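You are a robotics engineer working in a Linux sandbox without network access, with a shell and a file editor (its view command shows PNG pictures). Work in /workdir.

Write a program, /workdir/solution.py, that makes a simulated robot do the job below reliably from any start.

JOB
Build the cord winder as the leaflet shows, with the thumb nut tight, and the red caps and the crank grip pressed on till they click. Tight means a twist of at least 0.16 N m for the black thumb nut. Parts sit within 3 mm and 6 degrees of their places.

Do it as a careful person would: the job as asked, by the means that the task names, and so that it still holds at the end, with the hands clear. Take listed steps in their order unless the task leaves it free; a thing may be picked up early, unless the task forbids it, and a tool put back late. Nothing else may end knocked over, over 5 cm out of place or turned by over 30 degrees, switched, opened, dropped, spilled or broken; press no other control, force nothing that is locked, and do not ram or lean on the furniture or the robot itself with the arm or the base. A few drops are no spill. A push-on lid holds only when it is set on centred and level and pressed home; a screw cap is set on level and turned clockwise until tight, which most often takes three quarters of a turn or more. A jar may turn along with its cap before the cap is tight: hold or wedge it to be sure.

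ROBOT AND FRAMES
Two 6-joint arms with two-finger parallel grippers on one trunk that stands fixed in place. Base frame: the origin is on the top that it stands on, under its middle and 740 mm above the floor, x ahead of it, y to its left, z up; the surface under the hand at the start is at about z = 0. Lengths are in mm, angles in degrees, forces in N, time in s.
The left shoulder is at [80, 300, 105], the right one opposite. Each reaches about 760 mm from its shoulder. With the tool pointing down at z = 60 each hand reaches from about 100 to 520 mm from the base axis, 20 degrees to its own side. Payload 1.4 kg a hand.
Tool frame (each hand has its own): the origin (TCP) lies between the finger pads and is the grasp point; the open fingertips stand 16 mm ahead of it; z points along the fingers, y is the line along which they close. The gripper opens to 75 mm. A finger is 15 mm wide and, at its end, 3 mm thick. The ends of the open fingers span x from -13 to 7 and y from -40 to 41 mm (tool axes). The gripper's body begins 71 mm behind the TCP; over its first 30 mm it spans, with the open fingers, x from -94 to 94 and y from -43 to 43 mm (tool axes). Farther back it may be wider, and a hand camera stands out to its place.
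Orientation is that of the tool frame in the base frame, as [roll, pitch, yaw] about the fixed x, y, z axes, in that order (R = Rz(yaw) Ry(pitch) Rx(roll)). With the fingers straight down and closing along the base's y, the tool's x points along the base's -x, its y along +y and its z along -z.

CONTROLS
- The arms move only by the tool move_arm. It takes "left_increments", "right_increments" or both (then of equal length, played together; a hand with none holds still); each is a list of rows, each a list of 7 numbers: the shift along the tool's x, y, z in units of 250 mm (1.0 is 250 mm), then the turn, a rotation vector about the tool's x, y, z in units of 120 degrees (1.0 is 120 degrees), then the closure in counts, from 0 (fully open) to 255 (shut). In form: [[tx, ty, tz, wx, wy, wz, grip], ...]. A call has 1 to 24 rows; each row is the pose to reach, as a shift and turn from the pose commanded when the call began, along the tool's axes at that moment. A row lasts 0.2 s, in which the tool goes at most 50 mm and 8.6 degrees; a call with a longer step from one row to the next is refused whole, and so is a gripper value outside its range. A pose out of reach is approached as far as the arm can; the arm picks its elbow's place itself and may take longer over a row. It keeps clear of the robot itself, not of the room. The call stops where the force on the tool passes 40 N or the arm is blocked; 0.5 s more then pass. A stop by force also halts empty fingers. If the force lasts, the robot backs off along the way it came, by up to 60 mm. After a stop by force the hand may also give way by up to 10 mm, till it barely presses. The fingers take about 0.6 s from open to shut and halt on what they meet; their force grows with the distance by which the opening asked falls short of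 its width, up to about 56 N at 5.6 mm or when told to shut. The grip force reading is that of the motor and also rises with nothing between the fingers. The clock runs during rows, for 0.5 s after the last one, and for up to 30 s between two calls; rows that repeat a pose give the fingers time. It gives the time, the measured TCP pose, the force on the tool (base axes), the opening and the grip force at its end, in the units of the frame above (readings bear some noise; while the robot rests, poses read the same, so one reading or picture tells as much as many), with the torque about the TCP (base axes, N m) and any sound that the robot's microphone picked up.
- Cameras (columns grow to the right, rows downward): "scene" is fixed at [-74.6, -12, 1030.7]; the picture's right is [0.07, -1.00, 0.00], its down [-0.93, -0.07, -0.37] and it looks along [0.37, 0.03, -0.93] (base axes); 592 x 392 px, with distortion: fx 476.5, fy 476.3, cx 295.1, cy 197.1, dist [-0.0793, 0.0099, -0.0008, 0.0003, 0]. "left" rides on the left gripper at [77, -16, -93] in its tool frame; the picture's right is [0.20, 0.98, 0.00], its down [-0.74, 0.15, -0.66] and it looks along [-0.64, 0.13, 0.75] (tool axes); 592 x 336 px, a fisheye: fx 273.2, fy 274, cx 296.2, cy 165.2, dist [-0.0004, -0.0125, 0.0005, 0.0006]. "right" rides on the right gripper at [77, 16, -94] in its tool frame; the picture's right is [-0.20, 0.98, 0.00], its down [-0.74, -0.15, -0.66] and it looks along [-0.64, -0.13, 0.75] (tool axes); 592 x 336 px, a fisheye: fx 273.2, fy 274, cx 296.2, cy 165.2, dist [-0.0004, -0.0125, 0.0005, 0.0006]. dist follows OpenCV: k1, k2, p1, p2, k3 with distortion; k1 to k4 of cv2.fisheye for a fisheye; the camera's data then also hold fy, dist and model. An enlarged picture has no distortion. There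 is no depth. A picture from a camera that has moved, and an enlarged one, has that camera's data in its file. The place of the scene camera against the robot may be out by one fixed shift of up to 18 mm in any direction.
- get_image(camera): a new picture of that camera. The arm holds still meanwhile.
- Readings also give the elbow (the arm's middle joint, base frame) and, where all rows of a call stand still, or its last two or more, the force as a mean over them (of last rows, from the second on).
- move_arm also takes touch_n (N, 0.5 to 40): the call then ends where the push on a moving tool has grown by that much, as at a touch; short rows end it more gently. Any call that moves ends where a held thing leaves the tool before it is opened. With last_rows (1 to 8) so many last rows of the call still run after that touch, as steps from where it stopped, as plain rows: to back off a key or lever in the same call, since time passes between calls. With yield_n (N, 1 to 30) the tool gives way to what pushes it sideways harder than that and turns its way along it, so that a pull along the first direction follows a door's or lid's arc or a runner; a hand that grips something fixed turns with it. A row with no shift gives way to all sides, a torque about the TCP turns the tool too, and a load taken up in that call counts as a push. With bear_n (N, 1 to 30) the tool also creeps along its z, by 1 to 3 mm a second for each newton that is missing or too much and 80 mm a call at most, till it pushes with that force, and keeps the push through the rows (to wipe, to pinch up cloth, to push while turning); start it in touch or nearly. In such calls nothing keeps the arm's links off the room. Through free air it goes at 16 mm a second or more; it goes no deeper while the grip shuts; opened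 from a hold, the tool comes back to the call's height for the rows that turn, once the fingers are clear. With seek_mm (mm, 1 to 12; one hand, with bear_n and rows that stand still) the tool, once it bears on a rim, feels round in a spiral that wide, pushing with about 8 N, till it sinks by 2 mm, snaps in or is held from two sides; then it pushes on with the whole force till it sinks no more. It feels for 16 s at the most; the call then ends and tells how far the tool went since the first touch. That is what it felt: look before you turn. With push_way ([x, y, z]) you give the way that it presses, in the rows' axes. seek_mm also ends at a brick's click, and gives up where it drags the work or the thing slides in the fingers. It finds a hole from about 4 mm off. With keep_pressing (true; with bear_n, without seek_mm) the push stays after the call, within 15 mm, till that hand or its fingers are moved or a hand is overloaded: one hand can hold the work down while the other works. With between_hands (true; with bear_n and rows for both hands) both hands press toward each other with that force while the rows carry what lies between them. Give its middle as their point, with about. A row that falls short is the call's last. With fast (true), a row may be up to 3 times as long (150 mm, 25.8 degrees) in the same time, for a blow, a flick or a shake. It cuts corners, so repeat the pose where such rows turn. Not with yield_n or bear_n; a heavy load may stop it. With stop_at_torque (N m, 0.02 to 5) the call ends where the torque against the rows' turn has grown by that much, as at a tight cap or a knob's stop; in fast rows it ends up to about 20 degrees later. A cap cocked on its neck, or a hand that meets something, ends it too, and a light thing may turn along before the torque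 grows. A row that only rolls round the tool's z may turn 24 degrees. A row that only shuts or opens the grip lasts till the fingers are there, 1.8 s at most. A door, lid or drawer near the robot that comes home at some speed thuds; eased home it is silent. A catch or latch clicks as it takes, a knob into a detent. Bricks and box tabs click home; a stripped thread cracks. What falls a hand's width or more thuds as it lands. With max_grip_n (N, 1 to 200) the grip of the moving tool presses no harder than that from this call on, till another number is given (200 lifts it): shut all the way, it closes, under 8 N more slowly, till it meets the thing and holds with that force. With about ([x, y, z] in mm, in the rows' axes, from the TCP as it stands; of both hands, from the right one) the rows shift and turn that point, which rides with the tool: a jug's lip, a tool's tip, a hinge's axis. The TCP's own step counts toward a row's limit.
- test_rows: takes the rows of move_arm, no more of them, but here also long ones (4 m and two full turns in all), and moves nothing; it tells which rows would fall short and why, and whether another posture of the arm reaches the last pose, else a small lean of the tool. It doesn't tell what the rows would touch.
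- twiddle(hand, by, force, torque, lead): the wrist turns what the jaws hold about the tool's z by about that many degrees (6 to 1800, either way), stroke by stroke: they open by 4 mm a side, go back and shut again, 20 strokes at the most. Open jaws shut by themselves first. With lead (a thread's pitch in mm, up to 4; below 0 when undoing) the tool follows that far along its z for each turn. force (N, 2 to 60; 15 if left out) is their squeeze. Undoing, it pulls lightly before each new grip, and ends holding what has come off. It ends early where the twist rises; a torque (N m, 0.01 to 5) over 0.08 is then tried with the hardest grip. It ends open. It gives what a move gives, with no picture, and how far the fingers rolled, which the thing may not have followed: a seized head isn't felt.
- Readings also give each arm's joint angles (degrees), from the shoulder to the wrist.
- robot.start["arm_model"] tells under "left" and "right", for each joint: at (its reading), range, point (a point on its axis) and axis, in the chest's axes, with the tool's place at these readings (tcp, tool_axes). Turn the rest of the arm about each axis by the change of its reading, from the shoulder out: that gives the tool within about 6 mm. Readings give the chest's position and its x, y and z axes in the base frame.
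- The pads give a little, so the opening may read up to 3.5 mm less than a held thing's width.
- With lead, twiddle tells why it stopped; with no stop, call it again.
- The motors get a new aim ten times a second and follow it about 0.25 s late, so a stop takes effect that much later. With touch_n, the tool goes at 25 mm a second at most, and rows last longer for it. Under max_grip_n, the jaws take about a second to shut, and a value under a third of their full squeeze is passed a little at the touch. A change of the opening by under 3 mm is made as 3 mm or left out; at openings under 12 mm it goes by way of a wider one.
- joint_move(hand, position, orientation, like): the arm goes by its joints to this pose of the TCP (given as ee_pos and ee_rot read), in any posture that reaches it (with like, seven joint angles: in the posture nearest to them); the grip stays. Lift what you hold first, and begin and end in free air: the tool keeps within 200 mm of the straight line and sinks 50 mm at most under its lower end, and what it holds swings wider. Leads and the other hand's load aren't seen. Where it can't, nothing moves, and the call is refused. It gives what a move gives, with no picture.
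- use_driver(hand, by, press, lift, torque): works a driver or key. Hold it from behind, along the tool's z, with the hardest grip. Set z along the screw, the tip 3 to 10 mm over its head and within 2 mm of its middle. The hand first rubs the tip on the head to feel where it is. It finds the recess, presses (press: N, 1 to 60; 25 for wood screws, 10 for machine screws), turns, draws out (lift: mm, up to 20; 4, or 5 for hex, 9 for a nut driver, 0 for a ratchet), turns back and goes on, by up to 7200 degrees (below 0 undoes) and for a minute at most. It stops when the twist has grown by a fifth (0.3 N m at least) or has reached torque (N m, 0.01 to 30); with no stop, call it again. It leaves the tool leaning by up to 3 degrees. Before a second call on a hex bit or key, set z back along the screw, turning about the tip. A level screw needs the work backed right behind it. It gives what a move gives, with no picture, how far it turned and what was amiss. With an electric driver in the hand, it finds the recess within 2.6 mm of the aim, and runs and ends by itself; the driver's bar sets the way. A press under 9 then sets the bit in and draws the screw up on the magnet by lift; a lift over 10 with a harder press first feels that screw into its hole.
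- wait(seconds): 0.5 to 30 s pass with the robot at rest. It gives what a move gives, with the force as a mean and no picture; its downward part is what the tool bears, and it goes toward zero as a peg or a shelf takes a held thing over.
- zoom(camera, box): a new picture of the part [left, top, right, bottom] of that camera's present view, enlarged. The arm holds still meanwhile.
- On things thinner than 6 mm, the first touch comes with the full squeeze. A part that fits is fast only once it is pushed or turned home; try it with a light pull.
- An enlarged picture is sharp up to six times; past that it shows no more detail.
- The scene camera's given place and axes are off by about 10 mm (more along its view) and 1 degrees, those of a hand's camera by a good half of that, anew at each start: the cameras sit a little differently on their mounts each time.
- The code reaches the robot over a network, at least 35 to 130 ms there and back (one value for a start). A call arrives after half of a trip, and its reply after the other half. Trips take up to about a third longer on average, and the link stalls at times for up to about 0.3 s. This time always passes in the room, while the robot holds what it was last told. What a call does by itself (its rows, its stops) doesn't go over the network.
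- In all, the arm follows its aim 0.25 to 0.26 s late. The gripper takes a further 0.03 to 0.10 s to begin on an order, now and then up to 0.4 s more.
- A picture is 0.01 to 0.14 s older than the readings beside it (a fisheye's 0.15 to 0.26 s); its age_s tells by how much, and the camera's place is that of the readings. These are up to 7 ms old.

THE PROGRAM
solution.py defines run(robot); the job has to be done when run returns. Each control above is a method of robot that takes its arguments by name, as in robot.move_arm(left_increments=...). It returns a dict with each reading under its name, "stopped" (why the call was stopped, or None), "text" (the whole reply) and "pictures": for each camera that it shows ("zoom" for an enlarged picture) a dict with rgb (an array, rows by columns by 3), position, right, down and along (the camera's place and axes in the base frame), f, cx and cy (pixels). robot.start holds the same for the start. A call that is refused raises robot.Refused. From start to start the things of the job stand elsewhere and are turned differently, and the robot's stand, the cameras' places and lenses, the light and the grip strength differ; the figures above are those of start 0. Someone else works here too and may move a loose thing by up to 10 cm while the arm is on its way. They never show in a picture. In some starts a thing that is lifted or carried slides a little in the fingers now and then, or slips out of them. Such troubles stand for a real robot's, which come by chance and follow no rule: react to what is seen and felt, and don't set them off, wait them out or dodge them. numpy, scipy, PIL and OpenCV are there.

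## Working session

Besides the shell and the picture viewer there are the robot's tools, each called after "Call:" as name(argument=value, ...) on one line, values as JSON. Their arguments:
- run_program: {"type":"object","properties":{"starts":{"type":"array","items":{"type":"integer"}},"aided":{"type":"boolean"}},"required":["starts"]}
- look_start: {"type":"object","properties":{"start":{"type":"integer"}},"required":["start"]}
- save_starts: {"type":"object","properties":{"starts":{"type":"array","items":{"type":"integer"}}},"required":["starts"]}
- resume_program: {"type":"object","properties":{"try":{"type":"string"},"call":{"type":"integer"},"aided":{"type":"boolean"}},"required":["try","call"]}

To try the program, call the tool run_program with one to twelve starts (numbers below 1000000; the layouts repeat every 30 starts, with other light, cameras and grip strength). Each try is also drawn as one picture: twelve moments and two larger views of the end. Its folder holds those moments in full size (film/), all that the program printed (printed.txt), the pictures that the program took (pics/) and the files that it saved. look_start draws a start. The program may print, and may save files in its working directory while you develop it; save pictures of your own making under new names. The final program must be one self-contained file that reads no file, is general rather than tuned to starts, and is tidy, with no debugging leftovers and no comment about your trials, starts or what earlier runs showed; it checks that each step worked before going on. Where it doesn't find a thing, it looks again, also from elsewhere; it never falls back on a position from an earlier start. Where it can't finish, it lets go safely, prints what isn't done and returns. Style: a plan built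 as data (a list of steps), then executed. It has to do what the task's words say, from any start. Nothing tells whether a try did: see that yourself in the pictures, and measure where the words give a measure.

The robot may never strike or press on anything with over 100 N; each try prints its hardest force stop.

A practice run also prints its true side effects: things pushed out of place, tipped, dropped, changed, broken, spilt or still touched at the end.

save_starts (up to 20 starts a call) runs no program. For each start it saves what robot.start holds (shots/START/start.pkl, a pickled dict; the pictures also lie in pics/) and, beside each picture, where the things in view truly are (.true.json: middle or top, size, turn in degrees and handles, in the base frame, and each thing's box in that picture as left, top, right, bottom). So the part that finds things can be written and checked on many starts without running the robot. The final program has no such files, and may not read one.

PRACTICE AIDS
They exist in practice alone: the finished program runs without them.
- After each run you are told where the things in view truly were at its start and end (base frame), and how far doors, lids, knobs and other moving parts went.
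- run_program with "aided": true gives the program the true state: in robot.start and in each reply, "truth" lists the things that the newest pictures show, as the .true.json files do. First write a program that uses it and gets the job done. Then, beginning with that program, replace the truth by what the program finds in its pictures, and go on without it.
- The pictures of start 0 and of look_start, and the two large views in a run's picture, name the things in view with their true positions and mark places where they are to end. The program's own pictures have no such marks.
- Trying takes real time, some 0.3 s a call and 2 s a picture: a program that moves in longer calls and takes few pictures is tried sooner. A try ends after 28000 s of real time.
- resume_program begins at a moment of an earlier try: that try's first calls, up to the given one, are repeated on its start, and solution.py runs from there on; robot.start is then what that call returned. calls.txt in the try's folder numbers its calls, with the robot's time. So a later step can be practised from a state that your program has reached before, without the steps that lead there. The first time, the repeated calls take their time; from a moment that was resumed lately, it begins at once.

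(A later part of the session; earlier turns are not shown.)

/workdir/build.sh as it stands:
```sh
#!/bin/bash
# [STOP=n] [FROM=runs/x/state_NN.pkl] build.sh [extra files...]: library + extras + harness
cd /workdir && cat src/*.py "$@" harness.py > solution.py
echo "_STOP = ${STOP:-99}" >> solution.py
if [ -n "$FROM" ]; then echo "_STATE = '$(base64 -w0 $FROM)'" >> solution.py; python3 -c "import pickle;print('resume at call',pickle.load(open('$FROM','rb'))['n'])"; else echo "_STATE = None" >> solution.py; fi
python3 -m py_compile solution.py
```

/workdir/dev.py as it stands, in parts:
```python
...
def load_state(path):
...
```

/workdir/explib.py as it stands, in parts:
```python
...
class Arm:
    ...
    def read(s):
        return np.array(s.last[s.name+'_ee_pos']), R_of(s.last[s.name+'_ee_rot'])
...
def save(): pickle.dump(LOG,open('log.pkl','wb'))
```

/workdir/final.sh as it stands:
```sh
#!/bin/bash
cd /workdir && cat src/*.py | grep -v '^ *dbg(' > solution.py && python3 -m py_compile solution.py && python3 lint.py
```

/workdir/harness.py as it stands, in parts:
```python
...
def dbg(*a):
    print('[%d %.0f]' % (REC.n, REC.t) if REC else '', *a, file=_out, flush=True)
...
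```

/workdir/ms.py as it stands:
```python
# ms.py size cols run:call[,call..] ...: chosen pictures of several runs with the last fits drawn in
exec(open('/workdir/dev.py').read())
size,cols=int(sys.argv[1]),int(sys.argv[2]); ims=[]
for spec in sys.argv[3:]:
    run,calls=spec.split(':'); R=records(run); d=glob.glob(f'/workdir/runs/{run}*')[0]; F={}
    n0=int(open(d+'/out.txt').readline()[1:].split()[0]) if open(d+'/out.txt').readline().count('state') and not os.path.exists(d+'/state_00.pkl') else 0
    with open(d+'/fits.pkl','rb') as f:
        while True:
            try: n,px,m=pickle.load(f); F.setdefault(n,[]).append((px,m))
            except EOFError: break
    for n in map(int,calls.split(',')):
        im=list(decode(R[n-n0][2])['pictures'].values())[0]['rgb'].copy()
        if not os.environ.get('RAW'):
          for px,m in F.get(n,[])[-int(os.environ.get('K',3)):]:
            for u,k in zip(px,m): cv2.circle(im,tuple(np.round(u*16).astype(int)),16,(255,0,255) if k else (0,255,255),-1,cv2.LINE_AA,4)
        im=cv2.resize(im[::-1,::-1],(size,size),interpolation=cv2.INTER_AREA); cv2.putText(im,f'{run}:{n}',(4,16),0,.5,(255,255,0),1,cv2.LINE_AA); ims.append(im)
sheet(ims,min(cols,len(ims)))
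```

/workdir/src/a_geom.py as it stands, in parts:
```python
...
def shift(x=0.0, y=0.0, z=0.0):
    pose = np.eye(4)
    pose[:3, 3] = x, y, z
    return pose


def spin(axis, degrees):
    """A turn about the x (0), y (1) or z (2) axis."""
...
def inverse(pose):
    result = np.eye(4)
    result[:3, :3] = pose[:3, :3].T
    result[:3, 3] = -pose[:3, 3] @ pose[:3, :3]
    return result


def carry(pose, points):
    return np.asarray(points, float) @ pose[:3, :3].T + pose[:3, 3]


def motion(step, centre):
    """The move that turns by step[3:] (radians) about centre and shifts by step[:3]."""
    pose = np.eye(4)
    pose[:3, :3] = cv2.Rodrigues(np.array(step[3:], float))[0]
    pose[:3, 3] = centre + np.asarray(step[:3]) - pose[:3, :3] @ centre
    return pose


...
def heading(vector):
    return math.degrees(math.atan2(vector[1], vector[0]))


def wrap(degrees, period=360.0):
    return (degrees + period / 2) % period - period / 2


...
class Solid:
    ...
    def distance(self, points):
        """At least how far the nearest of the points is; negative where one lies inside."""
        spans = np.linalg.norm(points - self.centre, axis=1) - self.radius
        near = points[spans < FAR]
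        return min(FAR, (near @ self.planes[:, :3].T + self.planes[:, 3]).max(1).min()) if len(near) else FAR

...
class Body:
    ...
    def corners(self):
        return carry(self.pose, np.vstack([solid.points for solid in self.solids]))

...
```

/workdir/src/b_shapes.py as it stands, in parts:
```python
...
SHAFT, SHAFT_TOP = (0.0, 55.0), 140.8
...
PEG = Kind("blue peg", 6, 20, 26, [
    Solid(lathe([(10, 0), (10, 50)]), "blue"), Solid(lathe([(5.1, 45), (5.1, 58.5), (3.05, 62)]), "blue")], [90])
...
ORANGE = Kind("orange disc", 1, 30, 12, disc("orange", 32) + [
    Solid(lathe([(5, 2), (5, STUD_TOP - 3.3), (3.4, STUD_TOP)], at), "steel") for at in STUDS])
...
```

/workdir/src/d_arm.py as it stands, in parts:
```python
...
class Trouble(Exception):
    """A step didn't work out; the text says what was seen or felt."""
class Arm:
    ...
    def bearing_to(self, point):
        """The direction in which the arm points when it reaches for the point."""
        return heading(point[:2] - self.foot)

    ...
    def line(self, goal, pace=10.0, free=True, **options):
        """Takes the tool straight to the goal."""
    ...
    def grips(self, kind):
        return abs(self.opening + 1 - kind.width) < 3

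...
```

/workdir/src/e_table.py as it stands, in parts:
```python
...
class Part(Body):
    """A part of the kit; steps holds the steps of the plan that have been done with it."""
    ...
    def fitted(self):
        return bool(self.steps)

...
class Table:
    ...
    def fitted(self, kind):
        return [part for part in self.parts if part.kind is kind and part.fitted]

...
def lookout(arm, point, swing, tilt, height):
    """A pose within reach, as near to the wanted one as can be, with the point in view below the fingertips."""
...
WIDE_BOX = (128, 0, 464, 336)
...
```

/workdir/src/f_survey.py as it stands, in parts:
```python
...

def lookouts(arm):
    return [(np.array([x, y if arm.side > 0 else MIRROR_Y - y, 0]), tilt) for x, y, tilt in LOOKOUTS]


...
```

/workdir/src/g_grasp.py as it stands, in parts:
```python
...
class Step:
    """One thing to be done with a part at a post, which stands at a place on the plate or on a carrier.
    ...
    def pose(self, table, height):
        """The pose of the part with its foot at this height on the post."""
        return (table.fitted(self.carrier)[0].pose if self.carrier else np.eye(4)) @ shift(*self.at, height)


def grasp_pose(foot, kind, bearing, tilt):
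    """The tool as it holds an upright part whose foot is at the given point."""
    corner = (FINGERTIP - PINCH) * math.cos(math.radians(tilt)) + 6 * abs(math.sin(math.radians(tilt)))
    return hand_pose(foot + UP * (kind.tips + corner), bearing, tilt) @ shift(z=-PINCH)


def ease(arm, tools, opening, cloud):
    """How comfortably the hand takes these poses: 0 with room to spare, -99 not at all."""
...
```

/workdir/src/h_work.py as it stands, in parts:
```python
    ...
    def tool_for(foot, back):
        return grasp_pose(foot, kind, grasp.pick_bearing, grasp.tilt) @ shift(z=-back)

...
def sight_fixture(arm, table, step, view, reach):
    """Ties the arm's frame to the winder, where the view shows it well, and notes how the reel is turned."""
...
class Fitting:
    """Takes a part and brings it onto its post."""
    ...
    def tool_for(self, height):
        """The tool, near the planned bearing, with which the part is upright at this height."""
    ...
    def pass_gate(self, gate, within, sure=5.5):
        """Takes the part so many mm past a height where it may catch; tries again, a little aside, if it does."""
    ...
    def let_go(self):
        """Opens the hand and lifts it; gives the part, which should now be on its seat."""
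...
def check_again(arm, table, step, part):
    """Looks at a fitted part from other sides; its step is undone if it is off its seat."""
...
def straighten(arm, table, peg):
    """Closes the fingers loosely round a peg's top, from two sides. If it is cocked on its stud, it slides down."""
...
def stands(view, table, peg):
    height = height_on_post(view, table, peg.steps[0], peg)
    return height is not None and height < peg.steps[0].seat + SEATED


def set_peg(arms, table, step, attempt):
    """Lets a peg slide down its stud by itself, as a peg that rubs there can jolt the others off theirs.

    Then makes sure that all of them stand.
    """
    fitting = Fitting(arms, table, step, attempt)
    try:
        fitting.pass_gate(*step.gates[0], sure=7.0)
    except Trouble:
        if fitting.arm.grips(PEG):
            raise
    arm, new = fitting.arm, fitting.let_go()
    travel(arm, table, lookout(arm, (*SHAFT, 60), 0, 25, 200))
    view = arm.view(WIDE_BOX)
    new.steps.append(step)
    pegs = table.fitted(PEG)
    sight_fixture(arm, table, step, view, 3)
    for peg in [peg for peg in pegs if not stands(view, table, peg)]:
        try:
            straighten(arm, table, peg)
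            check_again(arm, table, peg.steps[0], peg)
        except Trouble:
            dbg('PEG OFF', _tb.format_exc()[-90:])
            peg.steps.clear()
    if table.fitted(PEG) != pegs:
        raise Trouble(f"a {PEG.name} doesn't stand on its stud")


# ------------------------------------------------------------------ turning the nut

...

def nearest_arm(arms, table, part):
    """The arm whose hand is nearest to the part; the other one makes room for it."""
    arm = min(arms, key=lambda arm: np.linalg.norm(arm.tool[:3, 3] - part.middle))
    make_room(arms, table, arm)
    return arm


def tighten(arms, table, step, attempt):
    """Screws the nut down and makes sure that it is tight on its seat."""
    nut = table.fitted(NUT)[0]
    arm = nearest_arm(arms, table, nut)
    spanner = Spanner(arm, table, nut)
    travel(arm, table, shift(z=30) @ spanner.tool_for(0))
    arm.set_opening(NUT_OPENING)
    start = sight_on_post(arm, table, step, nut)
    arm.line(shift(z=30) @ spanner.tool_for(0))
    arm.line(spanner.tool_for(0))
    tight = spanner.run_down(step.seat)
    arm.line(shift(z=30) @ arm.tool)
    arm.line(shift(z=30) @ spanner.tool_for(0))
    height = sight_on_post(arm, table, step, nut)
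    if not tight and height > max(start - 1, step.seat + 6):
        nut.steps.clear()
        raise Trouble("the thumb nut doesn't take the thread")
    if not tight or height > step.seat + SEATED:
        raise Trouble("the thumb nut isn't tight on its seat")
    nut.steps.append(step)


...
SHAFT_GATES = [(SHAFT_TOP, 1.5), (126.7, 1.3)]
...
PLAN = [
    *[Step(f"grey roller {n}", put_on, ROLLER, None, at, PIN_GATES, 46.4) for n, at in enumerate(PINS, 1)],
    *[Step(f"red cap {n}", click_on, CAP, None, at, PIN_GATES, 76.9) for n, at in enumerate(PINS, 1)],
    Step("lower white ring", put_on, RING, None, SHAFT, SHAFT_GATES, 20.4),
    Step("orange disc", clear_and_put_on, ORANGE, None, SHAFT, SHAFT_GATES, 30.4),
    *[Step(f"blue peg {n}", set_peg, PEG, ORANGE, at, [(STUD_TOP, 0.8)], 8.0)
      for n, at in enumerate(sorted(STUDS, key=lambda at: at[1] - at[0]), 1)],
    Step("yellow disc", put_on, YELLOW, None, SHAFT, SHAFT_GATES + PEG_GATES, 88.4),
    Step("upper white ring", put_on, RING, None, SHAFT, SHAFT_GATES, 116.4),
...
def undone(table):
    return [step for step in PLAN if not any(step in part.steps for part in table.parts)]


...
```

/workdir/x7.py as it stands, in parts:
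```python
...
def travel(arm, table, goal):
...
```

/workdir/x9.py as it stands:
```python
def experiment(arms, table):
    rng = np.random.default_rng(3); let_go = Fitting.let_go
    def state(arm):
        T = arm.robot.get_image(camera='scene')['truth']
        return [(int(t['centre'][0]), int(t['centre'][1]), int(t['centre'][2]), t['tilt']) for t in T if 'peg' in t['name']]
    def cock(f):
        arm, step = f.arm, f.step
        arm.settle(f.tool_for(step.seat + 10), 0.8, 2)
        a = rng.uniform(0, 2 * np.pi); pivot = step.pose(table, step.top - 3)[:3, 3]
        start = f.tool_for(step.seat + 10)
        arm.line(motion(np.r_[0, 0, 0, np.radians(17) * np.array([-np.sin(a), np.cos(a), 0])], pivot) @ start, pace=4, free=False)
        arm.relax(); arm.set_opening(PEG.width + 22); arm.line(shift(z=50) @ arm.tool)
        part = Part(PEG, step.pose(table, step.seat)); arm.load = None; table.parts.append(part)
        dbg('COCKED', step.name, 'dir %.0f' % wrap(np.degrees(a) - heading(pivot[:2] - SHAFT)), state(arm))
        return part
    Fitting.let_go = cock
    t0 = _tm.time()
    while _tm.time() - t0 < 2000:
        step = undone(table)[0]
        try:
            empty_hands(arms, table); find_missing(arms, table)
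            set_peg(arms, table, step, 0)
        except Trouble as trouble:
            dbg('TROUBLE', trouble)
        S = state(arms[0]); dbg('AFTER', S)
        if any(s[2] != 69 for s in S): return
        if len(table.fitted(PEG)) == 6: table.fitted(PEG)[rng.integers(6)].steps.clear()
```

```bash
cd /workdir && cat > t31.py <<'EOF'
exec(open('/workdir/dev.py').read())
arms,table=load_state('runs/039_start120/state_12.pkl')
for a in arms: a.unfolded=lambda j:True
rng=np.random.default_rng(0)
pegs=table.fitted(PEG); LY=PEG.postures[1]
print(LY.tips,LY.height,Body(LY.solids,np.eye(4)).corners().min(0),Body(LY.solids,np.eye(4)).corners().max(0))
base=list(table.parts)
def feas(part,play,offs,rise=0):
    best=-99; cloud=table.cloud([part])
    for arm in arms:
        for b in heading(part.pose[:2,0])+np.array([0,180]):
            if abs(wrap(b-arm.bearing_to(part.middle)))>125: continue
            for o in offs:
                for t in (7,20,34,45,-7,-21):
                    tool=grasp_pose(carry(part.pose,(o,0,rise)),LY,b,t)
                    r=ease(arm,[tool],20+play,cloud)
                    if r>best: r=min(r,ease(arm,[tool@shift(z=-25),tool@shift(z=-50),shift(z=30)@tool],20+play,cloud))
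                    best=max(best,r)
                    if best>-12: return best
    return best
for k in range(24):
    n=rng.integers(3,6); keep=[pegs[i] for i in rng.permutation(6)[:n]]
    table.parts=[p for p in base if p.kind is not PEG or p in keep]
    cloud=np.vstack([p.cloud() for p in table.parts if p.fitted]); cloud=cloud[cloud[:,2]>41]
    while True:
        r,a=rng.uniform(25,55),rng.uniform(0,360)
        part=Part(LY,shift(*(np.array(SHAFT)+r*np.array([np.cos(np.radians(a)),np.sin(np.radians(a))])),38.4)@spin(2,rng.uniform(0,360)))
        d=min(s.distance(carry(inverse(part.pose),cloud)) for s in part.solids[:2])
        if 0<d<4: break
    table.parts.append(part)
    row=[feas(part,13,[0]),feas(part,7,[0]),feas(part,7,[0,-12,-24,8]),feas(part,7,[0,-12,-24,8],4)]
    table.parts=[p for p in table.parts if p not in keep]
    row+=[feas(part,13,[0]),feas(part,7,[0,-12,-24,8])]
    print(n,'r %.0f rel %.0f'%(r,wrap(heading(part.pose[:2,0])-a)),np.round(row),flush=True)
EOF
time python3 t31.py
```

```text
3.5000000000000018 20.000000000000004 [-37.22 -10.     0.  ] [24.8 10.  20. ]
5 r 37 rel -149 [-99. -99. -99. -99. -99.  -1.]
3 r 32 rel 127 [-99 -99 -99 -99 -99 -99]
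4 r 41 rel -134 [-99. -99. -99. -99. -99.  -9.]
4 r 32 rel 59 [-99. -99. -99. -99. -99. -10.]
5 r 50 rel 128 [-99. -99. -99. -99.  -9.  -8.]
4 r 49 rel 171 [-99. -99.  -6.  -5. -99.  -9.]
3 r 54 rel -151 [-99.  -9.  -1.  -8. -99.  -1.]
4 r 53 rel 158 [-99. -99.  -7. -99. -99.   0.]
4 r 31 rel 78 [-99 -99 -99 -99 -99 -99]
5 r 50 rel -155 [-99. -99. -99. -99. -99.  -4.]
4 r 31 rel 56 [-99 -99 -99 -99 -99 -99]
3 r 46 rel 180 [-99. -99.  -2.  -2. -99.  -2.]
4 r 40 rel 41 [-99. -99. -99. -99.  -7.  -7.]
5 r 53 rel 152 [-99. -99. -10.  -6. -99. -10.]
3 r 32 rel -142 [-99. -99. -99. -99. -99.  -8.]
3 r 46 rel -159 [-99. -99. -10.  -7. -99. -10.]
5 r 51 rel -135 [-99. -99. -99. -99.  -6.  -4.]
3 r 50 rel 156 [-99. -99.  -9.  -9. -99.   0.]
4 r 36 rel -52 [-99 -99 -99 -99 -99 -99]
3 r 28 rel 69 [-99 -99 -99 -99 -99 -99]
5 r 51 rel -133 [-99. -99. -99. -99. -99.  -7.]
3 r 41 rel 121 [-99. -99.  -9.  -6. -99.  -9.]
5 r 33 rel -58 [-99. -99. -99. -99. -99.  -8.]
4 r 42 rel 44 [-99. -99. -99. -99.  -9.  -9.]
real	0m8.490s
user	0m8.715s
sys	0m0.074s
```

```bash
cd /workdir && sed -i 's/step.seat + 10/step.seat + 11/g; s/np.radians(17)/np.radians(20)/; s/arm.line(shift(z=50) @ arm.tool)/arm.line(shift(z=45) @ f.tool_for(step.seat + 11) if 0 else shift(z=30) @ arm.tool)/; s/default_rng(3)/default_rng(5)/' x9.py && python3 - <<'EOF'
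p='/workdir/x9.py'; s=open(p).read()
s=s.replace('''        a = rng.uniform(0, 2 * np.pi); pivot = step.pose(table, step.top - 3)[:3, 3]
        start = f.tool_for(step.seat + 11)
        arm.line(motion(np.r_[0, 0, 0, np.radians(20) * np.array([-np.sin(a), np.cos(a), 0])], pivot) @ start, pace=4, free=False)
''','''        pivot = step.pose(table, step.top - 3)[:3, 3]
        start = f.tool_for(step.seat + 11)
        for _ in range(50):
            a = rng.uniform(0, 2 * np.pi)
            goal = motion(np.r_[0, 0, 0, np.radians(20) * np.array([-np.sin(a), np.cos(a), 0])], pivot) @ start
            if ease(arm, [goal, shift(z=35) @ goal], 34, table.cloud()) > -50: break
        arm.line(goal, pace=4, free=False)
''').replace("PEG.width + 22","PEG.width + 14").replace("< 2000","< 2400")
open(p,'w').write(s)
EOF
FROM=runs/039_start120/state_11.pkl ./build.sh x9.py
```

```text
resume at call 361
```

Call:
resume_program(try="039_start120", call=361, aided=true)

```text
start 120: the program ran to its end; ended at 529 s after 48 calls; force stops 0; side effects: none; picture: runs/049_start120/film.png
truly, at the start (base frame, mm): orange disc middle [220.0, 218.0, 16.0], turned -95.0 degrees; yellow disc middle [274.0, -310.0, 14.0], turned -92.0 degrees; white ring middle [504.0, 40.0, 5.0], turned -77.0 degrees; white ring middle [461.0, -28.0, 5.0], turned -55.0 degrees; blue peg middle [336.0, 276.0, 31.0], turned -78.0 degrees; blue peg middle [398.0, 213.0, 31.0], turned -121.0 degrees; blue peg middle [463.0, 133.0, 31.0], turned -80.0 degrees; blue peg middle [529.0, 298.0, 31.0], turned -121.0 degrees; blue peg middle [468.0, 241.0, 31.0], turned -53.0 degrees; blue peg middle [410.0, 148.0, 31.0], turned -58.0 degrees; grey roller middle [446.0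, -265.0, 15.0], turned -83.0 degrees; grey roller middle [469.0, -324.0, 15.0], turned -93.0 degrees; black thumb nut middle [450.0, -116.0, 9.0], turned -111.0 degrees; green crank grip middle [506.0, -93.0, 20.0], turned -108.0 degrees; red cap middle [415.0, -338.0, 8.0], turned -60.0 degrees; leaflet middle [663.0, -41.0, 133.0], turned -91.0 degrees
truly, at the end (base frame, mm): orange disc middle [333.0, -5.0, 46.0], turned -87.0 degrees; yellow disc middle [274.0, -310.0, 14.0], turned -92.0 degrees; white ring middle [504.0, 40.0, 5.0], turned -77.0 degrees; blue peg middle [373.0, -25.0, 78.0], turned -90.0 degrees; blue peg middle [336.0, -57.0, 69.0], turned -173.0 degrees; blue peg middle [331.0, 47.0, 69.0], turned -73.0 degrees; blue peg middle [287.0, 19.0, 69.0], turned 152.0 degrees; blue peg middle [289.0, -33.0, 69.0], turned -94.0 degrees; blue peg middle [377.0, 23.0, 69.0], turned -105.0 degrees; grey roller middle [354.0, -145.0, 61.0], turned -60.0 degrees; grey roller middle [312.0, -145.0, 61.0], turned -77.0 degrees; black thumb nut middle [450.0, -116.0, 9.0], turned -111.0 degrees; green crank grip middle [506.0, -93.0, 20.0], turned -108.0 degrees; red cap middle [354.0, -145.0, 85.0], turned -26.0 degrees; red cap middle [312.0, -145.0, 85.0], turned -88.0 degrees; leaflet middle [663.0, -41.0, 133.0], turned -91.0 degrees
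```

```bash
cd /workdir && grep -E "COCKED|AFTER|STRAIGHT|TROUBLE|PEG OFF|STOPPED|Error|real|SEATED" runs/049_start120/out.txt | cut -c1-200; N=$(grep SEATED runs/049_start120/out.txt | tail -1 | sed 's/^\[\([0-9]*\).*/\1/'); K=1 python3 ms.py 700 1 049:$N
```

```text
[387 499] COCKED blue peg 6 dir 34 [(373, -25, 78, 15), (339, -50, 78, 16), (331, 47, 69, 0), (287, 19, 69, 0), (289, -33, 69, 0), (377, 23, 69, 0)]
[389 502] SEATED blue peg 1 q 0.71 +0.2
[389 502] SEATED blue peg 2 q 0.47 None
[389 502] SEATED blue peg 3 q 0.86 -0.3
[389 502] SEATED blue peg 4 q 0.81 +0.2
[389 502] SEATED blue peg 5 q 0.82 -0.2
[389 502] SEATED blue peg 6 q 0.86 -0.1
[389 502] STRAIGHTEN blue peg 2 rating -6.1 swing -20
[408 528] SEATED blue peg 2 q 0.90 +0.5
[409 528] AFTER [(373, -25, 78, 15), (336, -57, 69, 0), (331, 47, 69, 0), (287, 19, 69, 0), (289, -33, 69, 0), (377, 23, 69, 0)]
[409 528] real time 67.98740100860596Traceback (most recent call last):
  File "/workdir/ms.py", line 12, in <module>
    im=list(decode(R[n-n0][2])['pictures'].values())[0]['rgb'].copy()
                   ~^^^^^^
IndexError: list index out of range
```

View /workdir/tmp/a.png

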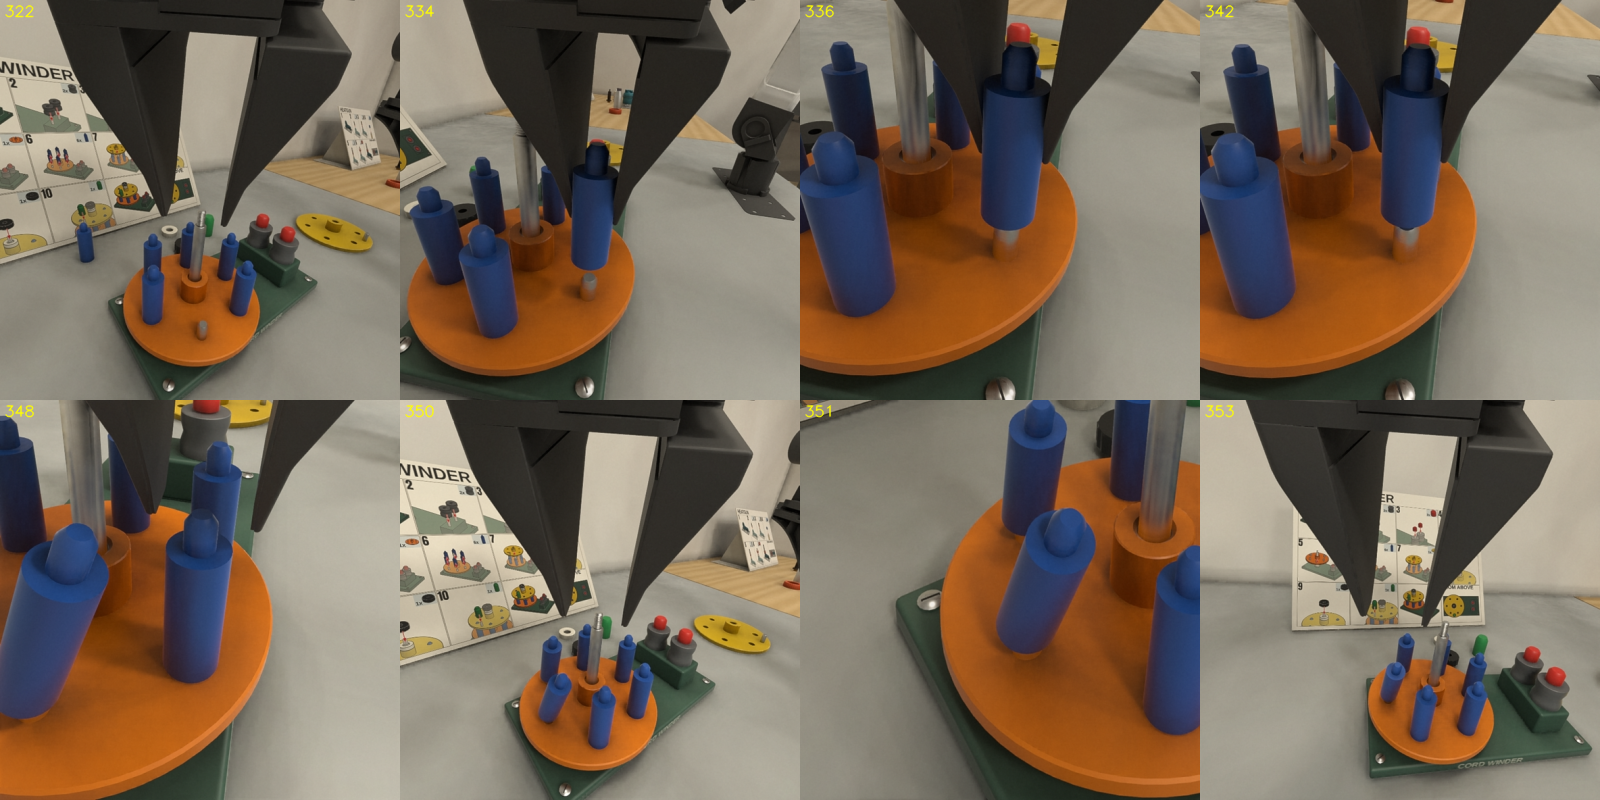

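```bash
cd /workdir && sed -i "s/    n0=.*/    n0=int(os.environ.get('N0',0))/" ms.py && N0=361 K=14 python3 ms.py 900 1 049:389 && python3 -c "
from PIL import Image
im=Image.open('/workdir/tmp/a.png'); im.crop((250,450,700,900)).resize((900,900),Image.LANCZOS).save('/workdir/tmp/a.png')"
```

```text
(no output)
```

View /workdir/tmp/a.png

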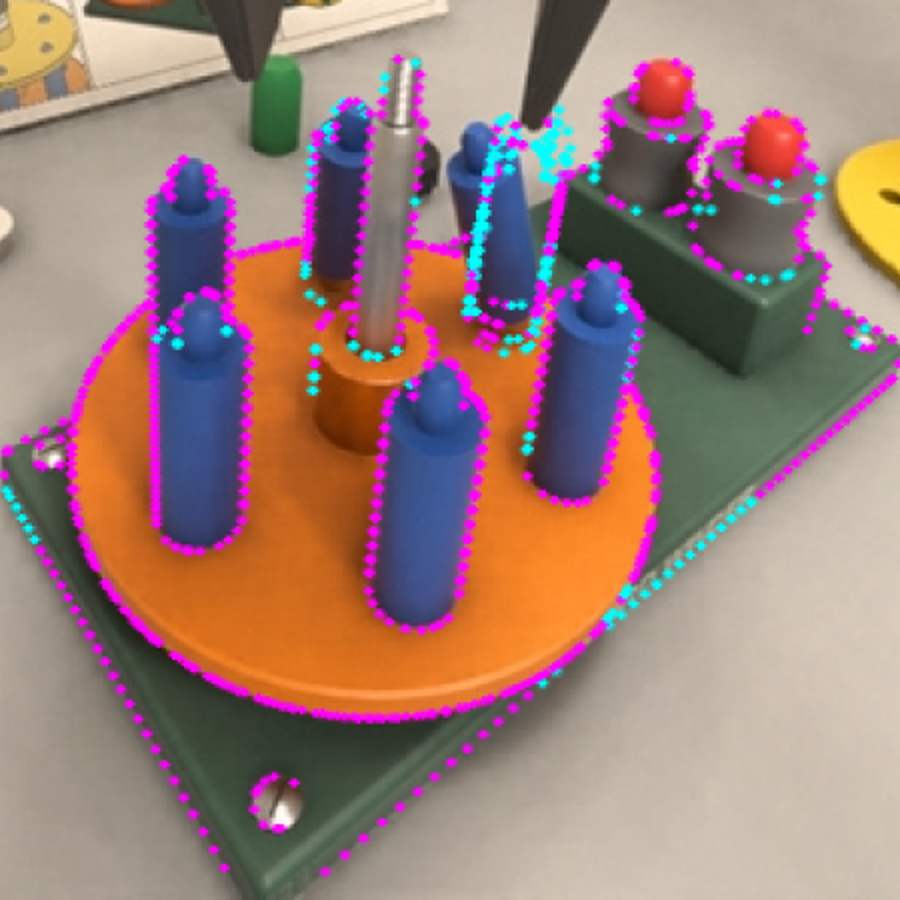

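```bash
cd /workdir && python3 - <<'EOF'
p='src/h_work.py'; s=open(p).read()
a=s.index("def set_peg("); b=s.index("# ------------------------------------------------------------------ turning the nut")
s=s[:a]+'''def check_pegs(arm, table, swing):
    """Makes sure that the fitted pegs stand; the step of one that can't be made to is undone."""
    pegs = table.fitted(PEG)
    travel(arm, table, lookout(arm, (*SHAFT, 60), swing, 25, 200))
    view = arm.view(WIDE_BOX)
    sight_fixture(arm, table, pegs[-1].steps[0], view, 3)
    for peg in [peg for peg in pegs if not stands(view, table, peg)]:
        try:
            straighten(arm, table, peg)
            check_again(arm, table, peg.steps[0], peg)
        except Trouble:
            dbg('PEG OFF', _tb.format_exc()[-90:])
            peg.steps.clear()
    if table.fitted(PEG) != pegs:
        raise Trouble(f"a {PEG.name} doesn't stand on its stud")


def set_peg(arms, table, step, attempt):
    """Lets a peg slide down its stud by itself, as a peg that rubs there can jolt the others off theirs."""
    fitting = Fitting(arms, table, step, attempt)
    try:
        fitting.pass_gate(*step.gates[0], sure=7.0)
    except Trouble:
        if fitting.arm.grips(PEG):
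            raise
    fitting.let_go().steps.append(step)
    check_pegs(fitting.arm, table, 0)


def pegs_upright(arms, table, step, attempt):
    """Looks at the pegs from two more sides, as one that is cocked toward the camera seems to stand."""
    orange = table.fitted(ORANGE)[0]
    arm = nearest_arm(arms, table, orange)
    for swing in (30, -30):
        check_pegs(arm, table, swing)
    orange.steps.append(step)


'''+s[b:]
s=s.replace('''    Step("yellow disc", put_on''','''    Step("all pegs upright", pegs_upright, ORANGE, None, SHAFT, SHAFT_GATES, 30.4),
    Step("yellow disc", put_on''')
# nearest_arm moves up beside make_room
a=s.index("def nearest_arm("); b=s.index("def tighten(")
fn=s[a:b]; s=s[:a]+s[b:]
open(p,'w').write(s)
p='src/f_survey.py'; s=open(p).read()
s=s.replace("def lookouts(arm):",fn+"def lookouts(arm):")
open(p,'w').write(s)
p='x9.py'; s=open(p).read()
s=s.replace("            set_peg(arms, table, step, 0)\n","            set_peg(arms, table, step, 0)\n            pegs_upright(arms, table, PLAN[12], 0)\n").replace("default_rng(5)","default_rng(6)")
s=s.replace("        if any(s[2] != 69 for s in S): return\n","        if any(s[2] not in (69, 10) for s in S): return\n")
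open(p,'w').write(s)
EOF
FROM=runs/039_start120/state_11.pkl ./build.sh x9.py
```

```text
resume at call 361
```

Call:
resume_program(try="039_start120", call=361, aided=true)

```text
start 120: the program ran to its end; ended at 2864 s after 1776 calls; force stops 0; side effects: none; picture: runs/050_start120/film.png
truly, at the start (base frame, mm): orange disc middle [220.0, 218.0, 16.0], turned -95.0 degrees; yellow disc middle [274.0, -310.0, 14.0], turned -92.0 degrees; white ring middle [504.0, 40.0, 5.0], turned -77.0 degrees; white ring middle [461.0, -28.0, 5.0], turned -55.0 degrees; blue peg middle [336.0, 276.0, 31.0], turned -78.0 degrees; blue peg middle [398.0, 213.0, 31.0], turned -121.0 degrees; blue peg middle [463.0, 133.0, 31.0], turned -80.0 degrees; blue peg middle [529.0, 298.0, 31.0], turned -121.0 degrees; blue peg middle [468.0, 241.0, 31.0], turned -53.0 degrees; blue peg middle [410.0, 148.0, 31.0], turned -58.0 degrees; grey roller middle [446.0, -265.0, 15.0], turned -83.0 degrees; grey roller middle [469.0, -324.0, 15.0], turned -93.0 degrees; black thumb nut middle [450.0, -116.0, 9.0], turned -111.0 degrees; green crank grip middle [506.0, -93.0, 20.0], turned -108.0 degrees; red cap middle [415.0, -338.0, 8.0], turned -60.0 degrees; leaflet middle [663.0, -41.0, 133.0], turned -91.0 degrees
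truly, at the end (base frame, mm): orange disc middle [333.0, -5.0, 46.0], turned -78.0 degrees; yellow disc middle [274.0, -310.0, 14.0], turned -92.0 degrees; white ring middle [504.0, 40.0, 5.0], turned -77.0 degrees; blue peg middle [383.0, -21.0, 69.0], turned -154.0 degrees; blue peg middle [344.0, -55.0, 69.0], turned -172.0 degrees; blue peg middle [322.0, 46.0, 69.0], turned 138.0 degrees; blue peg middle [283.0, 11.0, 69.0], turned 35.0 degrees; blue peg middle [294.0, -40.0, 69.0], turned -173.0 degrees; blue peg middle [371.0, 30.0, 69.0], turned -79.0 degrees; grey roller middle [354.0, -145.0, 61.0], turned -60.0 degrees; grey roller middle [312.0, -145.0, 61.0], turned -77.0 degrees; black thumb nut middle [450.0, -116.0, 9.0], turned -111.0 degrees; green crank grip middle [506.0, -93.0, 20.0], turned -108.0 degrees; red cap middle [354.0, -145.0, 85.0], turned -26.0 degrees; red cap middle [312.0, -145.0, 85.0], turned -88.0 degrees; leaflet middle [663.0, -41.0, 133.0], turned -91.0 degrees
```

```bash
cd /workdir; grep -E "COCKED|STRAIGHT|TROUBLE|PEG OFF|STOPPED|Error|real|BLOCKED|RESTS" runs/050_start120/out.txt | sed -E 's/\([0-9]+, -?[0-9]+, 69, [01]\),? ?//g' | cut -c1-130; grep "PLUNGE" runs/050_start120/out.txt | wc -l; grep SEATED runs/050_start120/out.txt | grep -v None | awk '{print $8}' | sort -n | head -12 | tr '\n' ' '
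```

```text
[383 494] COCKED blue peg 6 dir 42 []
[413 537] COCKED blue peg 4 dir -80 [(282, -24, 77, 25), ]
[415 540] STRAIGHTEN blue peg 4 rating -3.3 swing -10
[461 605] COCKED blue peg 3 dir -39 [(385, 24, 78, 19)]
[491 648] COCKED blue peg 2 dir -32 [(331, -65, 78, 19), ]
[493 650] STRAIGHTEN blue peg 2 rating -2.6 swing -30
[535 706] COCKED blue peg 4 dir -93 [(284, -26, 78, 14), ]
[537 709] STRAIGHTEN blue peg 4 rating -2.6 swing -10
[578 765] COCKED blue peg 2 dir 36 [(339, -63, 78, 15), ]
[580 767] STRAIGHTEN blue peg 2 rating -2.9 swing -30
[628 831] COCKED blue peg 4 dir 84 [(292, 21, 78, 14), (294, -39, 78, 13), ]
[630 833] STRAIGHTEN blue peg 6 rating -2.1 swing 0
[646 856] STRAIGHTEN blue peg 4 rating -3.8 swing -20
[699 928] COCKED blue peg 2 dir 32 [(339, -61, 78, 11), ]
[701 930] STRAIGHTEN blue peg 2 rating -2.6 swing -30
[746 989] COCKED blue peg 4 dir -57 [(281, -31, 78, 19), ]
[748 992] STRAIGHTEN blue peg 4 rating -3.4 swing -20
[797 1060] COCKED blue peg 3 dir 9 []
[830 1108] COCKED blue peg 2 dir -4 []
[867 1158] COCKED blue peg 5 dir -60 [(332, 51, 78, 16), ]
[869 1160] STRAIGHTEN blue peg 5 rating -3.3 swing -30
[915 1225] COCKED blue peg 3 dir 10 [(379, 36, 78, 19)]
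[917 1228] STRAIGHTEN blue peg 3 rating -2.9 swing 0
[970 1300] COCKED blue peg 3 dir 74 [(369, 35, 77, 11)]
[972 1302] STRAIGHTEN blue peg 3 rating -2.5 swing -10
[1022 1371] COCKED blue peg 4 dir -73 [(291, -38, 78, 11), ]
[1024 1373] STRAIGHTEN blue peg 4 rating -3.5 swing -10
[1076 1445] COCKED blue peg 3 dir -54 [(297, -45, 78, 15), (381, 29, 78, 17)]
[1078 1447] STRAIGHTEN blue peg 3 rating -2.8 swing 0
[1099 1476] STRAIGHTEN blue peg 4 rating -2.2 swing 0
[1144 1542] COCKED blue peg 3 dir 57 [(369, 41, 78, 19)]
[1146 1544] STRAIGHTEN blue peg 3 rating -2.2 swing -10
[1192 1609] COCKED blue peg 4 dir 160 [(304, -36, 78, 21), ]
[1194 1611] STRAIGHTEN blue peg 4 rating -4.0 swing -10
[1249 1686] COCKED blue peg 4 dir 89 [(300, -50, 78, 21), ]
[1251 1687] STRAIGHTEN blue peg 4 rating -4.2 swing -10
[1305 1761] COCKED blue peg 3 dir -22 []
[1334 1801] COCKED blue peg 4 dir 55 [(298, -49, 78, 14), ]
[1336 1802] STRAIGHTEN blue peg 4 rating -2.8 swing -10
[1379 1858] COCKED blue peg 2 dir 76 [(358, -55, 77, 24), ]
[1381 1860] STRAIGHTEN blue peg 2 rating -2.8 swing -30
[1428 1926] COCKED blue peg 5 dir -177 [(322, 34, 78, 23), ]
[1430 1928] STRAIGHTEN blue peg 5 rating -3.7 swing -20
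[1485 2002] COCKED blue peg 5 dir -52 [(324, 51, 78, 13), ]
[1487 2004] STRAIGHTEN blue peg 5 rating -4.7 swing -20
[1528 2058] COCKED blue peg 5 dir -13 [(320, 55, 78, 19), ]
[1530 2060] STRAIGHTEN blue peg 5 rating -4.5 swing -20
[1572 2116] COCKED blue peg 5 dir -71 [(327, 51, 78, 19), ]
[1574 2118] STRAIGHTEN blue peg 5 rating -3.6 swing -20
[1622 2181] COCKED blue peg 5 dir -6 []
[1651 2221] COCKED blue peg 2 dir 27 []
[1682 2263] COCKED blue peg 3 dir 32 []
[1715 2304] COCKED blue peg 6 dir 110 [(285, -2, 78, 23), ]
[1717 2307] STRAIGHTEN blue peg 6 rating -3.7 swing -40
[1766 2370] COCKED blue peg 5 dir 86 [(311, 44, 78, 14), ]
[1768 2372] STRAIGHTEN blue peg 5 rating -3.6 swing -20
[1813 2435] COCKED blue peg 2 dir -59 [(339, -64, 78, 22), ]
[1815 2437] STRAIGHTEN blue peg 2 rating -2.9 swing -30
[1873 2513] COCKED blue peg 2 dir -78 []
[1906 2560] COCKED blue peg 6 dir 123 [(287, 5, 78, 20), ]
[1908 2562] STRAIGHTEN blue peg 6 rating -4.1 swing 40
[1956 2627] COCKED blue peg 4 dir 81 []
[1995 2674] COCKED blue peg 1 dir -45 []
[2029 2716] COCKED blue peg 1 dir -54 []
[2060 2761] COCKED blue peg 5 dir 77 []
[2088 2796] COCKED blue peg 5 dir 70 []
[2122 2843] PLUNGE blue peg 1 23.5 [-0.58  0.86 -6.16] F [-2.1, -0.4, 0.3] BLOCKED
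[2130 2854] COCKED blue peg 1 dir -82 []
[2137 2862] real time 2452.3249595165253
41
0.58 0.60 0.61 0.62 0.63 0.64 0.65 0.65 0.65 0.65 0.65 0.65 
```

```bash
cd /workdir && cp -r src old/src_v9 && ./final.sh && ./build.sh && df -h /workdir | tail -1 && cat chk.py
```

```text
2246 lines
unused globals []
unused attrs set()
unused locals pegs_upright {'attempt'}
unused locals tighten {'attempt'}
unused locals crank_to_front {'attempt'}
unused locals mask {'weight'}
/dev/vda        252G   12G   70G  14% /
# chk.py run: the troubles that each try of a run logged
import glob,sys,re
for d in sorted(glob.glob(f'/workdir/runs/{sys.argv[1]}_*')):
    L=open(d+'/out.txt').read().splitlines()
    print(d.split('/')[-1],'blocked',sum('BLOCKED' in l for l in L),'rivals',sum(' rival ' in l for l in L),'slid',sum('slid?' in l for l in L),L[-1][-30:])
    for l in L:
        if re.search('TROUBLE|LOST|ASIDE|thud| rival |STOPPED(?!.*torque)',l): print('   ',l[:170])
```

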